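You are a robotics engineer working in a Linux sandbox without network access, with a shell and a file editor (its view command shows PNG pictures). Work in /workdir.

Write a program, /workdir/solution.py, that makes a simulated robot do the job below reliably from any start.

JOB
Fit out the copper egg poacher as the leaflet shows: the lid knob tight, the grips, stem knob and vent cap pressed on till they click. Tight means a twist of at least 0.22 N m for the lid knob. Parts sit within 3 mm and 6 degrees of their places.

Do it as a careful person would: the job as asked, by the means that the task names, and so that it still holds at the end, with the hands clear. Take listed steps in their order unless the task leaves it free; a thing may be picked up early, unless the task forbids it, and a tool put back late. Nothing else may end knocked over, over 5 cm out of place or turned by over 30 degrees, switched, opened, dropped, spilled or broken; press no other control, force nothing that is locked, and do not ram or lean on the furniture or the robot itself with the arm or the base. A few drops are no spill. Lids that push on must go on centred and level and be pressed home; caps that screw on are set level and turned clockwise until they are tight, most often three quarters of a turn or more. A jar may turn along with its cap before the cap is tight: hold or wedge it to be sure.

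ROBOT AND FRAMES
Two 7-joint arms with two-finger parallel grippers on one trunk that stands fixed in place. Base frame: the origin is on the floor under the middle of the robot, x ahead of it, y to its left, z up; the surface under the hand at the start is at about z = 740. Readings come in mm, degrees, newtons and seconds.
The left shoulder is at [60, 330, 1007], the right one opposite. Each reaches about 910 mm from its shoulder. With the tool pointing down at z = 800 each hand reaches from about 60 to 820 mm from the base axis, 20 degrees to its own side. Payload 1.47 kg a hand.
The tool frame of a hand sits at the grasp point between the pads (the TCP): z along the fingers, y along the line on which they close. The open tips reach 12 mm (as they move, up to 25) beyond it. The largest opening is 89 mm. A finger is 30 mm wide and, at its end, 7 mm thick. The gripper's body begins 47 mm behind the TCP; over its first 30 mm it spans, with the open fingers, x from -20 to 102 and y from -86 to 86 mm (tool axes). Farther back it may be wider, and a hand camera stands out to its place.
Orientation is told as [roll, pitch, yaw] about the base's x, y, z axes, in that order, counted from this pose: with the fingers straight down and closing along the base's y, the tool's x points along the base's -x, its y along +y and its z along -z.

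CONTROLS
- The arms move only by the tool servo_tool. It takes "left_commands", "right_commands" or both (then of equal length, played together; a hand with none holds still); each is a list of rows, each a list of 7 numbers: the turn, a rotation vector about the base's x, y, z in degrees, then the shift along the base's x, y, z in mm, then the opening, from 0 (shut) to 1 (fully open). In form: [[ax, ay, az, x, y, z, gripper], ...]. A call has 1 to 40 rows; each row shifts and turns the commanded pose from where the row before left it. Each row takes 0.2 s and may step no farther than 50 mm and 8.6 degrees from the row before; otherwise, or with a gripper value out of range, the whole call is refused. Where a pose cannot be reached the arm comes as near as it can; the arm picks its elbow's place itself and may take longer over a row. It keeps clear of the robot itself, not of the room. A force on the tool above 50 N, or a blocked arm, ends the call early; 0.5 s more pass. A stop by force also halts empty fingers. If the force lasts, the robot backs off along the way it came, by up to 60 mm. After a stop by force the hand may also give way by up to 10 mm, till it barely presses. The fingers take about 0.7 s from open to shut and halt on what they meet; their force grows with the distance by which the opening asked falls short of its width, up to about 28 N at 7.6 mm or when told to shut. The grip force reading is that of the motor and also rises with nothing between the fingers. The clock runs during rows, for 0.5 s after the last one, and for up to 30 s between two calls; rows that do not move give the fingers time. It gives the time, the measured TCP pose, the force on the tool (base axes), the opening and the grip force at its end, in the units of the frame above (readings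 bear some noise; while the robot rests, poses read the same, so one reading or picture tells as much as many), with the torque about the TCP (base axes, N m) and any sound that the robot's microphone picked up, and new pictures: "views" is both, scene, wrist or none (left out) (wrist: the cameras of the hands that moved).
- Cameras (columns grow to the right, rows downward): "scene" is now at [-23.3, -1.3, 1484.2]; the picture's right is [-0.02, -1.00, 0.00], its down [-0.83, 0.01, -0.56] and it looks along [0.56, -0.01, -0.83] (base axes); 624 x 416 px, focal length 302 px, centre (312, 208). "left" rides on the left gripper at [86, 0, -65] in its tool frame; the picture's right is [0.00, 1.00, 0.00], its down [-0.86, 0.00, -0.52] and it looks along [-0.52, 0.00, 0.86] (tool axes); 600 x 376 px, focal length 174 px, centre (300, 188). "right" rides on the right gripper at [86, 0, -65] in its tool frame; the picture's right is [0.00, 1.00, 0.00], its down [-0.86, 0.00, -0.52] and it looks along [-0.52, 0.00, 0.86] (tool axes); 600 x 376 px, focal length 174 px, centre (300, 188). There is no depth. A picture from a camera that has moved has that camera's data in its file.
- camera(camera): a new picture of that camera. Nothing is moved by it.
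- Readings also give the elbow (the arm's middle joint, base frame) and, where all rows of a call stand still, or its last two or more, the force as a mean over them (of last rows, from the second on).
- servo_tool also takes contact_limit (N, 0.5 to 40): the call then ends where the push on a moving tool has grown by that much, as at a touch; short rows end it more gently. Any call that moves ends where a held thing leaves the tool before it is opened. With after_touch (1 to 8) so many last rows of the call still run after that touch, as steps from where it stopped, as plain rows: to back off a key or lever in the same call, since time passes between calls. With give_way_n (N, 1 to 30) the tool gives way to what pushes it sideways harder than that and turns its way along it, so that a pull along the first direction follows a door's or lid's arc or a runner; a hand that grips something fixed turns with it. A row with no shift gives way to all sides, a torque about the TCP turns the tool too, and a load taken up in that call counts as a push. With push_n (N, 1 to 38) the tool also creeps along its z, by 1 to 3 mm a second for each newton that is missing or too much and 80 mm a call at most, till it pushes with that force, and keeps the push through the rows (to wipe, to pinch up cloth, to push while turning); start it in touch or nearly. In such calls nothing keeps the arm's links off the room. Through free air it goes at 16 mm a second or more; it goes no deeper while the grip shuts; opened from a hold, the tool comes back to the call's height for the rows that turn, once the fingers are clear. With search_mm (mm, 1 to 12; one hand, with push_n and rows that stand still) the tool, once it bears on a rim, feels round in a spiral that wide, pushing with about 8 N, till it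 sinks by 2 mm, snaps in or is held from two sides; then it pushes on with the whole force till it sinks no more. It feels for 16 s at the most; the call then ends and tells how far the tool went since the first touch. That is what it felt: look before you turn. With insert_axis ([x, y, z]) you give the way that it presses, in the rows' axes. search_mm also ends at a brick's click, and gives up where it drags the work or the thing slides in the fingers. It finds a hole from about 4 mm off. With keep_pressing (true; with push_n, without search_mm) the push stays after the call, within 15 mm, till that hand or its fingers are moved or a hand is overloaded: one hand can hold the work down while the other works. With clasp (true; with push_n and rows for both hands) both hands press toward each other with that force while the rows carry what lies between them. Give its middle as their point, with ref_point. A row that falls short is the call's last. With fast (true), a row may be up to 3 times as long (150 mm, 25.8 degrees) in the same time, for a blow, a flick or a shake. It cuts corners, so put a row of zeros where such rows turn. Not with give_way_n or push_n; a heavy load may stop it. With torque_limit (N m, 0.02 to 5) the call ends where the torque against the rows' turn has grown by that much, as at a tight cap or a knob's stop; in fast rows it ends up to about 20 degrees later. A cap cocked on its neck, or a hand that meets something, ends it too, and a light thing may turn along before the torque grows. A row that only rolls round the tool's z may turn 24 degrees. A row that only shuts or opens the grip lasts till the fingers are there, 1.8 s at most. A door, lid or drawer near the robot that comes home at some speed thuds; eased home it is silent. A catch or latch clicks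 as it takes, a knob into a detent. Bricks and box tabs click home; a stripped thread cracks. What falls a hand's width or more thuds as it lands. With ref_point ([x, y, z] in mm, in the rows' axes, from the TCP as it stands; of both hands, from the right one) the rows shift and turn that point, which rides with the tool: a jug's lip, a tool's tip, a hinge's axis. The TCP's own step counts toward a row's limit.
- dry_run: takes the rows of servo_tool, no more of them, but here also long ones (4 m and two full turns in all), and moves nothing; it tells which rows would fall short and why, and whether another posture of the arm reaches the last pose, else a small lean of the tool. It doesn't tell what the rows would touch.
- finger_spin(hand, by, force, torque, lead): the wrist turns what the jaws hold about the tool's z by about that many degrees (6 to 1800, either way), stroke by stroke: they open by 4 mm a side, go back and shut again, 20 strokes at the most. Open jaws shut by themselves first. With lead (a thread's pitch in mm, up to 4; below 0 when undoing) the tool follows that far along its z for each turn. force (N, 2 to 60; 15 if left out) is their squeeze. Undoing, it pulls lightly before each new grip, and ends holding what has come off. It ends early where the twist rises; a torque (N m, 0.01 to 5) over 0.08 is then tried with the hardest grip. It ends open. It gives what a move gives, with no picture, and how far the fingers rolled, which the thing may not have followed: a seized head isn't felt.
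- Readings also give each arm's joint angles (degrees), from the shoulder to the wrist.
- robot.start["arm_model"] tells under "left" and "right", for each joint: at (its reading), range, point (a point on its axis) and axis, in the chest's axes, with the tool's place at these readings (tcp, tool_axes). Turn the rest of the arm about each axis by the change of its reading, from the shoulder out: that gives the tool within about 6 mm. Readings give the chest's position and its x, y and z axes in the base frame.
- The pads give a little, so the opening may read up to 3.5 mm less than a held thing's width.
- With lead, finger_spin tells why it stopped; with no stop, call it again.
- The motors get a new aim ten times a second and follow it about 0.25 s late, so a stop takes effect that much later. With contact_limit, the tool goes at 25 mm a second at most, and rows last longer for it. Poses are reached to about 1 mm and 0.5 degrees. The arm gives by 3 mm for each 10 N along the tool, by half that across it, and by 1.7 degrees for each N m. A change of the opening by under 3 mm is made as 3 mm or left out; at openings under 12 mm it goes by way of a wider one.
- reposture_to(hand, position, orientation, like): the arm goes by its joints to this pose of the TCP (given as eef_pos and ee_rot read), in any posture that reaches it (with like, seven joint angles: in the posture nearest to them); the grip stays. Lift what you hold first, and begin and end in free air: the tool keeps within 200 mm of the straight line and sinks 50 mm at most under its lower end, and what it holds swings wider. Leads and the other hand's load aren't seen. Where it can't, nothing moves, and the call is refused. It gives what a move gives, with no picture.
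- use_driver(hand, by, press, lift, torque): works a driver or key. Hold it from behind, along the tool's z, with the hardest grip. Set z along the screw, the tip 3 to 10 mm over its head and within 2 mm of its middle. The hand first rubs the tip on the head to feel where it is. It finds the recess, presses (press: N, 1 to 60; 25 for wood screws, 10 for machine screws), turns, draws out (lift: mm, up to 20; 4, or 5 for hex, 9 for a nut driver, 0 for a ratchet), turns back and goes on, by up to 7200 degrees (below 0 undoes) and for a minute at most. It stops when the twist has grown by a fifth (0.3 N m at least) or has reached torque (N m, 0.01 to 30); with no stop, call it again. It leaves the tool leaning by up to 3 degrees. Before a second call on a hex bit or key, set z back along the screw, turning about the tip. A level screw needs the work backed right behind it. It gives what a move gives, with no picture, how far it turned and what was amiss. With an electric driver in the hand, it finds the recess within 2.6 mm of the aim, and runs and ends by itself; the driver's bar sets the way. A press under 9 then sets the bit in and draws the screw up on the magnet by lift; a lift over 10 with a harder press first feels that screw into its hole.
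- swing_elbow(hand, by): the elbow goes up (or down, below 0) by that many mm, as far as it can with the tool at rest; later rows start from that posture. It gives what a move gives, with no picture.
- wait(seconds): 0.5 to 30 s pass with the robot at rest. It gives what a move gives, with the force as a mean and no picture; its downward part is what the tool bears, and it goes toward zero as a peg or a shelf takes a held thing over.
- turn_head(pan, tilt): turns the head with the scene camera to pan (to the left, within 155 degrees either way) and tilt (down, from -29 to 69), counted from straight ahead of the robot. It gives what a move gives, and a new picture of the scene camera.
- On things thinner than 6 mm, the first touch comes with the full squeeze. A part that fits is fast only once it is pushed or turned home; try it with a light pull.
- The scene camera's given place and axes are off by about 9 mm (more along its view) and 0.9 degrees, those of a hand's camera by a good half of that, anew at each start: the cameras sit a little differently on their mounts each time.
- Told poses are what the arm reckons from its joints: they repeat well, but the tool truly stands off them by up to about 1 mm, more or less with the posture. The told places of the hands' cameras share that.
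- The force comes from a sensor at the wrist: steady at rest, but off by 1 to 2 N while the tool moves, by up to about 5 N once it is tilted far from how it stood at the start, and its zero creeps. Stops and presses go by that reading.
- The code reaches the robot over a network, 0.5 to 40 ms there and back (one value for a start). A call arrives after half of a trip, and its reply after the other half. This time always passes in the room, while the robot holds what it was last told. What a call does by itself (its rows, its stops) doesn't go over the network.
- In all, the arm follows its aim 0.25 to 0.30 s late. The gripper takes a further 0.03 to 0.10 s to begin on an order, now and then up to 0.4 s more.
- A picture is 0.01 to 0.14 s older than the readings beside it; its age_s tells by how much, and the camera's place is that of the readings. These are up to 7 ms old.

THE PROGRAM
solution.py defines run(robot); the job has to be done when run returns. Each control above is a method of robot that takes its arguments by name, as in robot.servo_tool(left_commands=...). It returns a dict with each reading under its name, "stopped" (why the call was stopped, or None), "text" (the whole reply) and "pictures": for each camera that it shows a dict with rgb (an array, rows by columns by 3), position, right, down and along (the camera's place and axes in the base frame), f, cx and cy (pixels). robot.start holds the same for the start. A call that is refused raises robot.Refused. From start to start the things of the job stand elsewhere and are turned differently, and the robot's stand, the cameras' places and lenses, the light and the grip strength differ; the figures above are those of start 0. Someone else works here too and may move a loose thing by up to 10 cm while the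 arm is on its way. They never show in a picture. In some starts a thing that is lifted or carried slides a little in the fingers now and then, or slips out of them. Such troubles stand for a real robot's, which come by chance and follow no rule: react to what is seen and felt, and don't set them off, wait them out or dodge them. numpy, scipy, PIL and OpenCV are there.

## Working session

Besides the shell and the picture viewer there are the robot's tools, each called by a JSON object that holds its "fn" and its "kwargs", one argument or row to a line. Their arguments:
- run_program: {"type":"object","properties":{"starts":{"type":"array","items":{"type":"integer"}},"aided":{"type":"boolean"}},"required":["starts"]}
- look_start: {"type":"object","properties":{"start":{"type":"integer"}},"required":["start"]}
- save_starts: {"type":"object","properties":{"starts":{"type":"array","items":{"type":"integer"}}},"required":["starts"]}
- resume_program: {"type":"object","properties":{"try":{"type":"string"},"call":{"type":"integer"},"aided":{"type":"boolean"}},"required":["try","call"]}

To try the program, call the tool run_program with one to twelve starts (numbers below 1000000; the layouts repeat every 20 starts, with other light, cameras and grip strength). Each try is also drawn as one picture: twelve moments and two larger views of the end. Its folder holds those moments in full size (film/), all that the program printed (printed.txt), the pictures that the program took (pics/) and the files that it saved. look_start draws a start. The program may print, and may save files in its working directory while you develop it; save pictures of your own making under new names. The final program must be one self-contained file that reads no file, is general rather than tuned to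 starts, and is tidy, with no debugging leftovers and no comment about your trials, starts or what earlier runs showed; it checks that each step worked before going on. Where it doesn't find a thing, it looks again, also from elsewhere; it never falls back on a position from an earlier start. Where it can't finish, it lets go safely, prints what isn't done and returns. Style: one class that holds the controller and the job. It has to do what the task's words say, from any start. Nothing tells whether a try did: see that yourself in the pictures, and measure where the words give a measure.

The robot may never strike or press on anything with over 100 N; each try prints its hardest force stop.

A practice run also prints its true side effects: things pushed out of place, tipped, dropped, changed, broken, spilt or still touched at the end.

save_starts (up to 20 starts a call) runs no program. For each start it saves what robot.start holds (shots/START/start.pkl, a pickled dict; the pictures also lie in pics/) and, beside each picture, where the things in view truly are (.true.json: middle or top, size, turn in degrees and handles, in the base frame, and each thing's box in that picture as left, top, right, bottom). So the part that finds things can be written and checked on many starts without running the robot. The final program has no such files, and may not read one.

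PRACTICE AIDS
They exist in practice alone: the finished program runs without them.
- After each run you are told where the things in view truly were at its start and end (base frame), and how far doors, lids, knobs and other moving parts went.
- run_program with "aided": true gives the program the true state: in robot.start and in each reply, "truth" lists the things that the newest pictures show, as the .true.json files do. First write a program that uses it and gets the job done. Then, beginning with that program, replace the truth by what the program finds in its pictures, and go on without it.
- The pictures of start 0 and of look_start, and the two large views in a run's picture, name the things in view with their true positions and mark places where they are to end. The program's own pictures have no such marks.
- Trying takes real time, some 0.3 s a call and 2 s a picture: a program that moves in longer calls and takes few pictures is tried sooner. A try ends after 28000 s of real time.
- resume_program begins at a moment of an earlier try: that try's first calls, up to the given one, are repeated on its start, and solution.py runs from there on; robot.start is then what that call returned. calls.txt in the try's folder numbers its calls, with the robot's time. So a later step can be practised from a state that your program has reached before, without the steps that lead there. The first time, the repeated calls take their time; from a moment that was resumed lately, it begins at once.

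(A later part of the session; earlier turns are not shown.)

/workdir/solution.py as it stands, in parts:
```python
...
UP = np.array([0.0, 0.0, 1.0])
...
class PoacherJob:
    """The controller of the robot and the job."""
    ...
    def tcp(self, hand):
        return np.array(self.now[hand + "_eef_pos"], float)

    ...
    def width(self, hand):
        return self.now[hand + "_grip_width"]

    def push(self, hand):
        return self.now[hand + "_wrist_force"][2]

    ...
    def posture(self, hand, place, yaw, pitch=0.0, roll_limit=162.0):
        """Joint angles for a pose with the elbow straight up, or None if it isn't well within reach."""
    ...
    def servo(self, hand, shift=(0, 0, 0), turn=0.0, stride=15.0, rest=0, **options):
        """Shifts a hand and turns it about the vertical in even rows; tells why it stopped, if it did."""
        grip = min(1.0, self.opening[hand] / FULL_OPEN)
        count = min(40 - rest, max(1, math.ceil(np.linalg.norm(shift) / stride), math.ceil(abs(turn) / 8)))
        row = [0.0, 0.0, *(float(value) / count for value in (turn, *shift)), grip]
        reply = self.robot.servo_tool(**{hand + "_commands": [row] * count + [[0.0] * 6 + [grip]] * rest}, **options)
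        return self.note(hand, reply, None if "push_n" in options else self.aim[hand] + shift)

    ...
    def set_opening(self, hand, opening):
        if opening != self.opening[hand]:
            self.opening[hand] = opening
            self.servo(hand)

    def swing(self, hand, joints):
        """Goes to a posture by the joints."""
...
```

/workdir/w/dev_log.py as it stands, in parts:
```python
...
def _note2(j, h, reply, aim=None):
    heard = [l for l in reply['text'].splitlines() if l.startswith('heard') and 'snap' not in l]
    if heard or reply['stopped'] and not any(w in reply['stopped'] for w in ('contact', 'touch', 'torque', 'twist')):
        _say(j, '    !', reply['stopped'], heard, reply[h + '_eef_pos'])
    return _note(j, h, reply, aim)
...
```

{"fn": "run_program", "kwargs": {
  "starts": [17],
  "aided": true
}}

```text
start 17: the program ran to its end; ended at 1671 s after 987 calls; force stops 0; side effects: pan vent is still touched; picture: runs/020_start17/film.png
truly, at the start (base frame, mm): copper pan middle [515.0, 30.0, 773.0], turned -90.0 degrees; cup rack middle [621.0, 296.0, 752.0], turned -74.0 degrees; egg cup middle [353.0, 174.0, 761.0], turned -16.0 degrees; egg cup middle [403.0, 347.0, 761.0], turned 148.0 degrees; egg cup middle [595.0, 485.0, 761.0], turned -154.0 degrees; egg cup middle [463.0, 243.0, 761.0], turned 51.0 degrees; copper lid middle [568.0, -258.0, 762.0], turned -70.0 degrees; brass knob collar middle [385.0, -199.0, 744.0], turned 84.0 degrees; side grip middle [372.0, 48.0, 747.0], turned -135.0 degrees; side grip middle [345.0, -53.0, 747.0], turned -168.0 degrees; stem knob middle [475.0, 550.0, 747.0], turned 166.0 degrees; lid knob middle [351.0, -326.0, 753.0], turned -142.0 degrees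; vent cap middle [308.0, -210.0, 747.0], turned -12.0 degrees
truly, at the end (base frame, mm): copper pan middle [522.0, 49.0, 773.0], turned -83.0 degrees; copper lid middle [521.0, 47.0, 822.0], turned -85.0 degrees; brass knob collar middle [521.0, 47.0, 828.0], turned 53.0 degrees; side grip middle [508.0, 160.0, 802.0], turned -82.0 degrees; side grip middle [536.0, -62.0, 802.0], turned 96.0 degrees; lid knob middle [521.0, 47.0, 847.0], turned 55.0 degrees; vent cap middle [524.0, 4.0, 851.0], turned 70.0 degrees; leaflet middle [828.0, -98.0, 873.0], turned -81.0 degrees
ot [] [524.7, 7.0, 852.9]
 1634 #133     ! stopped in row 7 (right hand): the force on the tool changed by as much as was asked; the commanded pose now lies on the row's line, as far along as the tool got [] [525.8, 7.2, 858.3]
 1638 #133     ! stopped in row 13 (right hand): the force on the tool changed by as much as was asked; the commanded pose now lies on the row's line, as far along as the tool got [] [524.9, 6.4, 853.0]
 1642 #133     ! stopped in row 9 (right hand): the force on the tool changed by as much as was asked; the commanded pose now lies on the row's line, as far along as the tool got [] [524.9, 6.2, 857.4]
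 1646 #133     ! stopped in row 7 (right hand): the force on the tool changed by as much as was asked; the commanded pose now lies on the row's line, as far along as the tool got [] [525.3, 8.0, 858.8]
 1650 #133     ! stopped in row 7 (right hand): the force on the tool changed by as much as was asked; the commanded pose now lies on the row's line, as far along as the tool got [] [526.5, 7.0, 858.7]
 1653 #133     ! stopped in row 9 (right hand): the force on the tool changed by as much as was asked; the commanded pose now lies on the row's line, as far along as the tool got [] [524.3, 6.6, 857.4]
 1657 #133     ! stopped in row 7 (right hand): the force on the tool changed by as much as was asked; the commanded pose now lies on the row's line, as far along as the tool got [] [526.3, 6.1, 859.0]
 1661 #133     ! stopped in row 8 (right hand): the force on the tool changed by as much as was asked; the commanded pose now lies on the row's line, as far along as the tool got [] [524.1, 7.1, 857.8]
 1664 #133     ! stopped in row 6 (right hand): the force on the tool changed by as much as was asked; the commanded pose now lies on the row's line, as far along as the tool got [] [526.5, 8.6, 859.8]
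 1668 #133     ! stopped in row 12 (right hand): the force on the tool changed by as much as was asked; the commanded pose now lies on the row's line, as far along as the tool got [] [524.5, 6.3, 852.9]
setback: the vent cap doesn't go in
Traceback (most recent call last):
  File "solution.py", line 1253, in fit_part
    self.lower_in(hand, task, seat, yaw)
    ~~~~~~~~~~~~~^^^^^^^^^^^^^^^^^^^^^^^
  File "solution.py", line 1324, in g
    r = f(self, *a, **k); after(self, r, *a, **k); return r
  File "solution.py", line 1187, in lower_in
    raise RuntimeError(f"the {task.kind.name} doesn't go in")
RuntimeError: the vent cap doesn't go in

cpu 76
```

```bash
cd /workdir; sed -i "s/('contact', 'touch', 'torque', 'twist')/('as much as was asked', 'torque', 'twist')/" w/dev_log.py; grep -v "as much as was" runs/020_start17/printed.txt | cut -c1-170 | head -100; grep "as much as was" runs/020_start17/printed.txt | sed -E 's/stopped in row ([0-9]+).*\[\] /r\1 /' | awk '{printf "%s %s %s%s%s | ", $2,$4,$5,$6,$7}' | cut -c1-1800
```

```text
   52 #15 survey rack(621,296,16) egg(353,175,348) side(373,49,45) egg(462,243,48) stem(475,550,0) egg(403,348,147) side(346,-51,12) collar(385,-199,-4) egg(594,485,208) 
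   76 #17 took side grip right [344.94 -52.7  740.    12.94] yaw 13 pitch 0 off [ 0.08 -0.   24.4 ] w 56.4
   83 #18     slid [ 1.32 -0.69  1.  ] tilt 0
   88 #19     slid [-0.83  0.09  4.7 ] tilt 0
   88 #19   poacher [514.79  31.92 740.    89.9 ] d [ 0.86  1.15  0.   -0.55] 0.41
setback: the side grip doesn't go in
  150 #19 set down [350.   -55.   740.    12.94]
  160 #21   poacher [514.39  30.75 740.    89.86] d [-0.4  -1.17  0.   -0.04] 0.71
  181 #23 took side grip right [349.94 -55.14 740.    13.12] yaw 13 pitch 0 off [ 0.16 -0.   24.6 ] w 56.1
  189 #24     slid [ 0.94 -0.04  2.2 ] tilt 0
  194 #25     slid [-0.91  0.46  1.7 ] tilt 0
  194 #25   poacher [514.69  30.63 740.    89.83] d [ 0.3  -0.13  0.   -0.03] 0.44
setback: the side grip doesn't go in
  273 #25 set down [350.   -55.   740.    13.12]
  283 #27   poacher [514.11  30.39 740.    89.37] d [-0.58 -0.24  0.   -0.47] 0.66
  304 #29 took side grip right [350.39 -55.26 740.    12.48] yaw 12 pitch 0 off [-0.43  0.   24.2 ] w 56.1
  317 #31     slid [-0.92  0.27  3.  ] tilt 0
  317 #31   poacher [514.27  30.42 740.    89.29] d [ 0.16  0.02  0.   -0.08] 0.47
setback: the side grip doesn't go in
  390 #31 set down [350.   -55.   740.    12.48]
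  400 #33   poacher [513.95  30.38 740.    88.79] d [-0.32 -0.03  0.   -0.5 ] 0.62
  421 #35 took side grip right [350.22 -55.03 740.    12.29] yaw 12 pitch 0 off [-0.13  0.   24.4 ] w 56.1
  429 #36     slid [1.7  0.17 0.81] tilt 0
  433 #37   poacher [513.89  30.26 740.    88.66] d [-0.06 -0.12  0.   -0.14] 0.40
  438 #37   in [ 0.31 -0.32  1.6 ] F [ 0.6 -0.2  0.5]
  443 #37   pressed True [512.7 -81.  818.7] y-91.5 F[-5.7 -4.8 18.7] T0.11 w56.1
  455 #39   poacher [513.97  30.36 740.    89.34] d [0.09 0.1  0.   0.68] 0.56
  455 #39   sits side grip [-110.87   -0.05   53.65   -0.85] 0.65
setback: the left hand missed the side grip
  484 #43   poacher [513.65  30.72 740.    89.25] d [-0.32  0.36  0.   -0.09] 0.71
  509 #45 took side grip right [394.29 120.02 740.    42.02] yaw 312 pitch 0 off [ 0.01 -0.   28.  ] w 27.9
  517 #45 set down [335.    65.   740.    42.02]
  539 #47 took side grip left [335.61  64.79 740.    41.65] yaw 42 pitch 0 off [ 0.05 -0.   24.1 ] w 56.1
  549 #49   poacher [513.2   31.83 740.    89.19] d [-0.45  1.11  0.   -0.06] 0.45
  554 #49   in [0.23 0.03 1.4 ] F [-0.1 -0.2  0.2]
  558 #49   pressed True [516.  142.8 818.1] y89.3 F[-4.8  2.1 16.1] T-0.05 w56.1
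  570 #51   poacher [512.38  31.51 740.    88.26] d [-0.82 -0.33  0.   -0.93] 0.63
  570 #51   sits side grip [111.08   0.08  53.95   0.74] 0.65
  589 #53 took rack left [620.78 296.08 740.    15.33] yaw 180 pitch 0 off [-0.12  0.   29.6 ] w 12.7
  599 #55   poacher [512.78  30.71 740.    88.36] d [ 0.4 -0.8  0.   0.1] 0.73
  606 #55   in [ 0.5  -0.27  1.  ] F [ 0.2  0.  -0.3]
  616 #57   poacher [512.94  30.68 740.    88.39] d [ 0.16 -0.02  0.    0.03] 0.76
  616 #57   sits rack [ 0.35 -0.41 42.04 -1.99] 0.93
  634 #59 took stem knob left [474.5  550.84 740.     0.  ] yaw 210 pitch 0 off [ 0.19  0.   27.  ] w 20.1
  643 #61   poacher [512.85  30.58 740.    88.4 ] d [-0.1 -0.1  0.   0. ] 0.78
  643 #61   sits rack [ 0.44 -0.49 42.   -1.97] 0.88
  647 #61   in [ 0.21 -0.22  1.1 ] F [-0.2 -0.2 -0.1]
  648 #61   pressed True [514.   30.2 824.7] y146.3 F[-2.8  1.5 10.5] T-0.01 w19.5
  659 #63   poacher [512.97  30.4  740.    88.41] d [ 0.13 -0.18  0.    0.01] 0.76
  659 #63   sits stem knob [ 0.05 -0.49 15.49  0.  ] 0.62
  678 #65 took egg cup left [402.42 347.58 740.   147.23] yaw 147 pitch 0 off [-0.08 -0.   39.2 ] w 55.5
  684 #66     slid [0.12 0.78 0.4 ] tilt 1
  688 #67   poacher [512.39  31.35 740.    88.39] d [-0.58  0.95  0.   -0.02] 0.85
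  695 #67   in [ 0.34 -0.27  7.3 ] F [ 0.2 -0.7  0. ]
  706 #69   poacher [512.54  31.03 740.    88.4 ] d [ 0.15 -0.33  0.    0.02] 0.78
  706 #69   sits egg cup [ 33.62  33.03 -20.68  47.86] 0.30
  724 #71 took egg cup left [352.75 174.48 740.   344.66] yaw 525 pitch 0 off [ 0.22 -0.   39.7 ] w 55.5
  735 #73   poacher [513.31  30.1  740.    88.23] d [ 0.77 -0.93  0.   -0.18] 0.83
  742 #73   in [ 0.04 -0.55  6.8 ] F [ 0.4 -0.1 -0.1]
  752 #75   poacher [513.09  30.   740.    88.39] d [-0.22 -0.1   0.    0.16] 0.70
  752 #75   sits egg cup [ -34.23  -34.46  -20.11 -135.27] 0.34
  770 #77 took egg cup left [462.55 243.72 740.    50.69] yaw 231 pitch 0 off [ 0.28 -0.   39.5 ] w 56.1
  779 #79     slid [-0.85 -0.11 -0.  ] tilt 1
  779 #79   poacher [512.66  30.14 740.    88.29] d [-0.43  0.14  0.   -0.1 ] 0.83
  785 #79   in [ 0.23 -0.13  7.1 ] F [ 0.2 -0.2 -0.3]
  796 #81   poacher [512.98  30.4  740.    88.23] d [ 0.32  0.26  0.   -0.06] 0.71
  796 #81   sits egg cup [-33.43  33.64 -20.25 135.54] 0.68
  814 #83 took egg cup left [594.69 485.05 740.   204.97] yaw 205 pitch 0 off [-0.26  0.   39.3 ] w 55.5
  818 #84     slid [ 0.46 -0.16  0.2 ] tilt 1
  822 #85     slid [-0.48 -0.61 -0.2 ] tilt 1
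  822 #85   poacher [513.    31.04 740.    88.3 ] d [0.02 0.64 0.   0.07] 0.84
  829 #85   in [ 0.5  -0.13  7.  ] F [-0.1 -0.4  0. ]
  840 #87   poacher [512.89  31.07 740.    88.21] d [-0.11  0.04  0.   -0.09] 0.68
  840 #87   sits egg cup [ 34.27 -34.25 -20.47 -42.75] 0.75
  862 #89 took lid right [ 568.45 -256.49  740.    289.59] yaw 210 pitch 0 off [-0.19  0.   50.8 ] w 13.6
  871 #91     slid [-0.09  1.37  0.7 ] tilt 0
  871 #91   poacher [513.22  31.26 740.    88.57] d [0.33 0.19 0.   0.36] 0.96
  877 #91   in [0.39 0.31 0.1 ] F [ 0.6 -0.5 -2.8]
  887 #93   poacher [513.33  31.37 800.   268.72] d [0.1  0.11 0.   0.15] 0.85
  887 #93   sits lid [ -0.05  -0.15  59.27 180.07] 0.92
  907 #95 took collar right [ 385.17 -197.92  740.    -25.76] yaw 210 pitch 0 off [ 0.05  0.   24.9 ] w 41.5
  911 #96     slid [-0.44 -1.3   0.61] tilt 0
  915 #97   poacher [513.08  31.03 800.   268.79] d [-0.25 -0.34  0.    0.07] 0.70
  922 #97   in [0.36 0.49 1.1 ] F [ 0.7 -0.5  0.1]
  931 #99   poacher [513.24  31.42 800.   268.93] d [0.16 0.39 0.   0.14] 0.88
  931 #99   sits collar [ 0.37 -0.1  23.74  0.  ] 0.82
  950 #101 took lid knob right [ 350.26 -325.72  740.      0.  ] yaw 180 pitch 0 off [ 0.16 -0.   33.8 ] w 33.5
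  958 #103     slid [ 0.32 -0.92  1.3 ] tilt 0
  958 #103   poacher [512.93  31.3  800.   268.76] d [-0.31 -0.13  0.   -0.17] 0.75
  962 #103   in [ 0.21 -0.33  5.  ] F [ 0.7 -0.7 -0.1]
  983 #103     regrip -0.01 [515.   33.2 870.3] y13.4 F[ 1.3 -1.7  0.1] T-0.02 w33.5
  990 #103     regrip -0.01 [515.3  31.9 870.5] y13.8 F[ 0.3 -0.4 -0.3] T-0.01 w33.5
 1013 #103     regrip -0.01 [517.7  35.2 869.2] y13.7 F[ 0.7 -1.4 -0.4] T0.00 w33.2
 1033 #103     regrip -0.01 [521.6  37.3 867.5] y13.4 F[ 2.1 -2.2 -0.3] T0.00 w33.2
 1038 #103     regrip -0.01 [520.5  37.4 867.7] y13.8 F[ 0.5 -0.4 -0.8] T-0.01 w33.5
 1084 #103   screwed False [520.   41.1 861.6] y-106.0 F[-8.  -3.2 21.9] T0.12 w33.5
 1094 #105   poacher [523.19  51.4  800.   276.43] d [10.26 20.11  0.    7.67] 0.90
 1094 #105   sits lid knob [-0.12 -0.02 32.92  0.  ] 0.65
not fixed
 1111 #107 took vent cap right [ 307.55 -209.57  740.    -22.14] yaw 210 pitch 0 off [ 0.1  0.  27.4] w 14.9
#19 r3 [514.4,-78.8,830.7] | #19 r5 [514.8,-80.7,829.6] | #19 r3 [514.5,-78.1,830.9] | #19 r4 [516.1,-78.9,830.7] | #19 r4 [513.8,-78.9,831.0] | #19 r5 [515.2,-80.4,829.8] | #19 r4 [513.9,-78.1,830.7] | #19 r4 [515.5,-78.3,830.9] | #19 r5 [514.1,-80.7,829.4] | #19 r12 [515.0,-80.8,823.9] | #19 r5 [515.2,-77.4,830.9] | #19 r4 [516.5,-78.8,830.9] | #19 r3 [513.2,-78.8,830.9] | #19 r5 [515.7,-80.4,830.1] | #19 r4 [513.3,-77.4,830.9] | #19 r3 [516.4,-78.3,830.6] | #19 r5 [514.1,-80.4,829.8] | #19 r19 [350.4,-54.6,768.5] | #25 r15 [514.8,-80.0,822.0] | #25 r14 [514.6,-81.1,821.9] | #25 r8 [514.5,-80.4,827.4] | #25 r8 [514.8,-80.7,827.3] | #25 r13 [513.8,-80.7,821.8] | #25 r8 [514.5,-81.1,827.3] | #25 r8 [514.2,-80.4,827.5] | #25 r8 [514.9,-80.1,827.8] | #25 r15 [514.0,-80.8,821.9] | #25 r6 [514.3,-82.3,828.6] | #25 r7 [514.3,-78.8,828.6] |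 #25 r7 [516.4,-80.6,828.6] | #25 r15 [512.8,-80.4,822.0] | #25 r7 [516.1,-81.6,828.8] | #25 r5 [513.2,-79.4,828.6] | #25 r7 [516.0,-78.8,828.6] | #25 r13 [513.0,-81.4,821.9] | #25 r20 [350.5,-54.9,766.4] | #31 r7 [512.8,-80.4,828.2] | #31 r12 [513.2,-81.0,822.4] | #31 r6 [512.9,-80.2,828.3] | #31 r7 [513.5,-80.4,828.1] | #31 r7 [512.1,-80.5,827.7] | #31 r5 [513.3,-80.5,828.1] | #31 r5 [512.1,-79.2,829.2] | #31 r7 [513.4,-80.0,828.7] | #31 r11 [512.3,-80.8,822.5] | #31 r11 [512.7,-81.4,822.6] | #31 r6 [513.1,-78.1,829.4] | #31 r4 [514.7,-80.2,829.2] | #31 r13 [511.6,-80.4,822.4] | #31 r4 [514.1,-81.4,829.2] | #31 r6 [511.4,-79.0,829.2] | #31 r4 [514.2,-78.8,829.2] | #31 r14 [511.9,-81.2,822.5] | #31 r20 [349.6,-55.0,767.0] | #37 r15 [511.6,-80.9,820.0] | #49 r15 [515.0,142.9,819.5] | #55 r24 [513.4,30.4,812.6] | #61 r14 [513.4,30.9,826.1] | #67 r24 [481.4,67.6,807.1] | #73 r24 [545.5,-6.1,807.1] | #79 r24 [477.4,-1.2,807.2] | #85 r24 [550.0
```

```bash
cd /workdir; sed -E 's/ *! stopped in row ([0-9]+).*\[\] / r\1 /' runs/020_start17/printed.txt | sed -n '/took vent cap/,$p' | head -26 | cut -c1-120; grep -n -E " (95[0-9]|96[0-9])\.[0-9] s" runs/020_start17/calls.txt; grep -E " (110[0-9]|111[0-9]|112[0-9])\.[0-9] s" runs/020_start17/calls.txt | tr '\n' ';'
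```

```text
 1111 #107 took vent cap right [ 307.55 -209.57  740.    -22.14] yaw 210 pitch 0 off [ 0.1  0.  27.4] w 14.9
 1116 #108     slid [1.41 0.07 0.7 ] tilt 0
 1123 #109     slid [-0.86  0.11  1.3 ] tilt 0
 1123 #109   poacher [523.83  51.77 800.   277.18] d [0.64 0.37 0.   0.75] 0.78
 1124 #109 r12 [528.9, 10.2, 853.5]
 1128 #109 r13 [529.1, 9.6, 853.5]
 1133 #109 r7 [529.1, 10.8, 859.5]
 1136 #109 r7 [529.5, 9.9, 859.0]
 1140 #109 r13 [528.7, 10.1, 853.8]
 1145 #109 r7 [529.3, 9.5, 858.3]
 1148 #109 r7 [528.7, 10.5, 859.0]
 1152 #109 r7 [529.7, 10.6, 859.0]
 1155 #109 r13 [528.8, 9.8, 853.7]
 1160 #109 r8 [529.2, 8.7, 858.3]
 1164 #109 r6 [529.2, 11.8, 860.3]
 1167 #109 r7 [530.2, 10.1, 859.2]
 1170 #109 r8 [527.9, 10.0, 859.0]
 1174 #109 r8 [529.9, 9.3, 858.9]
 1178 #109 r8 [528.3, 10.5, 859.2]
 1182 #109 r6 [530.7, 12.0, 860.3]
 1185 #109 r13 [527.5, 9.0, 853.6]
setback: the vent cap doesn't go in
 1192 #109 r22 [320.1, -204.8, 767.5]
 1199 #109 set down [ 320.   -205.    740.    337.76]
 1209 #111   poacher [522.35  50.4  800.   277.38] d [-1.48 -1.37  0.    0.2 ] 0.96
 1231 #113 took vent cap right [ 320.77 -204.72  740.    337.76] yaw 210 pitch 0 off [ 0.13  0.   27.  ] w 14.9
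541:541 952.6 s reposture_to
542:542 952.6 s camera
543:543 957.7 s reposture_to
544:544 957.7 s camera
545:545 958.7 s reposture_to
546:546 962.2 s servo_tool
617 1102.1 s reposture_to;618 1102.2 s camera;619 1103.6 s reposture_to;620 1109.0 s servo_tool;621 1109.9 s servo_tool;622 1110.9 s servo_tool;623 1114.8 s reposture_to;624 1116.4 s reposture_to;625 1116.4 s camera;626 1118.3 s reposture_to;627 1122.6 s reposture_to;628 1122.6 s camera;629 1123.5 s reposture_to;630 1126.4 s servo_tool;631 1127.3 s servo_tool;632 1128.1 s reposture_to;
```

```bash
cd /workdir; cat > w/dev_x.py <<'E'
np.set_printoptions(suppress=True, precision=2, linewidth=200)
def run(robot):
    j = PoacherJob(robot); h = 'right'; j.opening[h] = 0.0
    def say(tag, tr=False):
        s = ''
        if tr:
            T = robot.camera(camera=h)['truth']; s = ' '.join('%s%s/%d' % (t['name'].split()[-1], tuple(int(c) for c in t['centre']), t['yaw']) for t in T if t['name'] in ('copper pan', 'copper lid', 'lid knob'))
        print('%.0f' % j.now['t'], tag, j.tcp(h), j.yaw(h), j.now[h + '_wrist_force'], j.now[h + '_torque'], j.width(h), j.now[h + '_grasp_force'], (j.now['stopped'] or '')[:18], s)
    yaw = j.yaw(h); say('start', 1)
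    def regrip():
        p = j.tcp(h); j.opening[h] = 45; j.servo(h, 0.3 * max(j.push(h), 0) * UP, rest=2); say(' open')
        j.swing(h, j.posture(h, p, yaw, roll_limit=172)); j.set_opening(h, 0.0); say(' shut')
    for k in range(7):
        st = j.servo(h, turn=-310, push_n=5, torque_limit=0.12); say('turn', 1)
        regrip()
        if st: break
    j.servo(h, rest=4, push_n=12); say('push')
    rows = [[0, 0, -1.5, 0, 0, 0, 0]] * 40
    j.now = robot.servo_tool(right_commands=rows, push_n=12, torque_limit=0.28); say('final', 1); print(j.now['stopped'])
    j.now = robot.wait(seconds=1); say('wait')
    j.servo(h, rest=4, push_n=12); say('push')
E
cat src/[0-9]*.py w/dev_x.py > solution.py
```

```text
(no output)
```

{"fn": "resume_program", "kwargs": {
  "try": "020_start17",
  "call": 546,
  "aided": true
}}

```text
start 17: the program ran to its end; ended at 1064 s after 31 calls; force stops 0; side effects: pan knob is still touched; picture: runs/021_start17/film.png
truly, at the start (base frame, mm): copper pan middle [515.0, 30.0, 773.0], turned -90.0 degrees; cup rack middle [621.0, 296.0, 752.0], turned -74.0 degrees; egg cup middle [353.0, 174.0, 761.0], turned -16.0 degrees; egg cup middle [403.0, 347.0, 761.0], turned 148.0 degrees; egg cup middle [595.0, 485.0, 761.0], turned -154.0 degrees; egg cup middle [463.0, 243.0, 761.0], turned 51.0 degrees; copper lid middle [568.0, -258.0, 762.0], turned -70.0 degrees; brass knob collar middle [385.0, -199.0, 744.0], turned 84.0 degrees; side grip middle [372.0, 48.0, 747.0], turned -135.0 degrees; side grip middle [345.0, -53.0, 747.0], turned -168.0 degrees; stem knob middle [475.0, 550.0, 747.0], turned 166.0 degrees; lid knob middle [351.0, -326.0, 753.0], turned -142.0 degrees; vent cap middle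 [308.0, -210.0, 747.0], turned -12.0 degrees
truly, at the end (base frame, mm): copper pan middle [524.0, 44.0, 773.0], turned -97.0 degrees; cup rack middle [525.0, 44.0, 794.0], turned -99.0 degrees; egg cup middle [554.0, 4.0, 782.0], turned -54.0 degrees; egg cup middle [496.0, 83.0, 782.0], turned 128.0 degrees; egg cup middle [564.0, 73.0, 782.0], turned 37.0 degrees; egg cup middle [486.0, 16.0, 782.0], turned -144.0 degrees; copper lid middle [525.0, 47.0, 822.0], turned -97.0 degrees; brass knob collar middle [526.0, 47.0, 828.0], turned 139.0 degrees; side grip middle [537.0, 156.0, 802.0], turned -96.0 degrees; side grip middle [512.0, -67.0, 802.0], turned 82.0 degrees; stem knob middle [525.0, 44.0, 805.0], turned 111.0 degrees; lid knob middle [525.0, 47.0, 846.0], turned 35.0 degrees; vent cap middle [308.0, -210.0, 747.0], turned -12.0 degrees; leaflet middle [828.0, -98.0, 873.0], turned -81.0 degrees
962 start [513.1  31.2 871.7] 13.5 [0.7, -0.7, -0.1] [0.15, 0.12, -0.01] 33.5 25.6 stopped in row 14  pan(513, 30, 773)/-92 lid(513, 30, 822)/-92 knob(513, 30, 850)/51
971 turn [513.8  32.5 869.9] 63.5 [1.9, 0.7, 4.2] [0.05, 0.17, 0.03] 33.5 26.1  pan(513, 30, 773)/-92 lid(514, 31, 822)/-92 knob(514, 31, 849)/101
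972  open [512.8  31.2 868.1] 63.5 [0.5, -0.8, -0.4] [0.11, 0.09, -0.01] 45.3 0.0  
979  shut [514.3  32.1 870. ] 13.4 [0.9, -1.2, 0.0] [0.05, 0.08, -0.02] 33.5 26.1  
992 turn [515.4  35.8 868.7] 63.7 [3.4, 2.0, 5.3] [0.15, 0.05, 0.03] 33.5 25.9  pan(514, 33, 773)/-92 lid(514, 31, 822)/-92 knob(514, 31, 848)/158
993  open [513.7  32.8 865.8] 63.7 [0.7, -0.2, -0.4] [0.03, 0.11, -0.01] 45.3 0.1  
1001  shut [515.7  35.6 868.7] 13.4 [2.9, -0.4, -0.7] [0.05, 0.08, -0.03] 33.2 26.0  
1012 turn [516.9  39.1 867.1] 63.6 [2.9, 3.8, 3.2] [0.19, -0.03, 0.02] 33.2 25.9  pan(516, 37, 773)/-94 lid(515, 34, 822)/-93 knob(515, 34, 848)/-152
1013  open [515.6  35.7 863.3] 63.5 [0.6, -0.3, -0.6] [0.05, 0.11, -0.01] 45.0 0.1  
1021  shut [517.   39.  867.2] 13.5 [1.3, -1.6, -0.5] [0.05, 0.12, -0.01] 33.5 26.0  
1031 turn [518.5  42.7 865.7] 63.6 [1.8, 3.6, 6.1] [0.1, 0.05, 0.02] 33.5 25.8  pan(517, 39, 773)/-95 lid(517, 38, 822)/-93 knob(517, 38, 847)/-102
1032  open [516.6  39.6 862.4] 63.4 [0.4, -0.4, -0.7] [0.06, 0.08, -0.01] 45.3 0.2  
1040  shut [519.   41.1 866.3] 13.4 [0.9, -3.9, 1.5] [0.08, 0.17, 0.04] 33.5 25.9  
1046 turn [519.3  44.8 865.3] 148.6 [0.3, -0.5, -0.3] [0.05, 0.09, -0.09] 33.5 25.7 stopped in row 29  pan(526, 42, 773)/-97 lid(526, 40, 822)/-97 knob(526, 40, 846)/42
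1048  open [519.3  44.8 865.3] 148.6 [0.4, -0.7, -0.7] [0.1, 0.09, -0.01] 45.3 0.1  
1055  shut [518.9  44.9 865.6] 13.4 [0.8, -0.7, -0.6] [0.12, 0.16, -0.02] 33.2 26.4  
1056 push [520.2  45.9 865.7] 13.4 [-3.1, -3.6, 12.7] [0.02, 0.15, -0.03] 33.2 26.3  
1061 final [520.2  46.4 865.2] 3.0 [0.4, -1.3, 0.6] [0.09, 0.08, 0.0] 33.2 25.7 stopped in row 8 ( pan(524, 44, 773)/-97 lid(524, 46, 822)/-97 knob(524, 46, 846)/35
stopped in row 8 (right hand): the torque grew by the amount asked; the commanded pose is now the measured one
1062 wait [520.2  46.4 865.2] 3.0 [0.4, -0.9, -0.3] [0.12, 0.15, -0.05] 33.2 25.8  
1064 push [521.2  47.3 865.4] 3.0 [-5.7, -6.0, 13.6] [-0.07, 0.19, -0.05] 33.2 25.4
```

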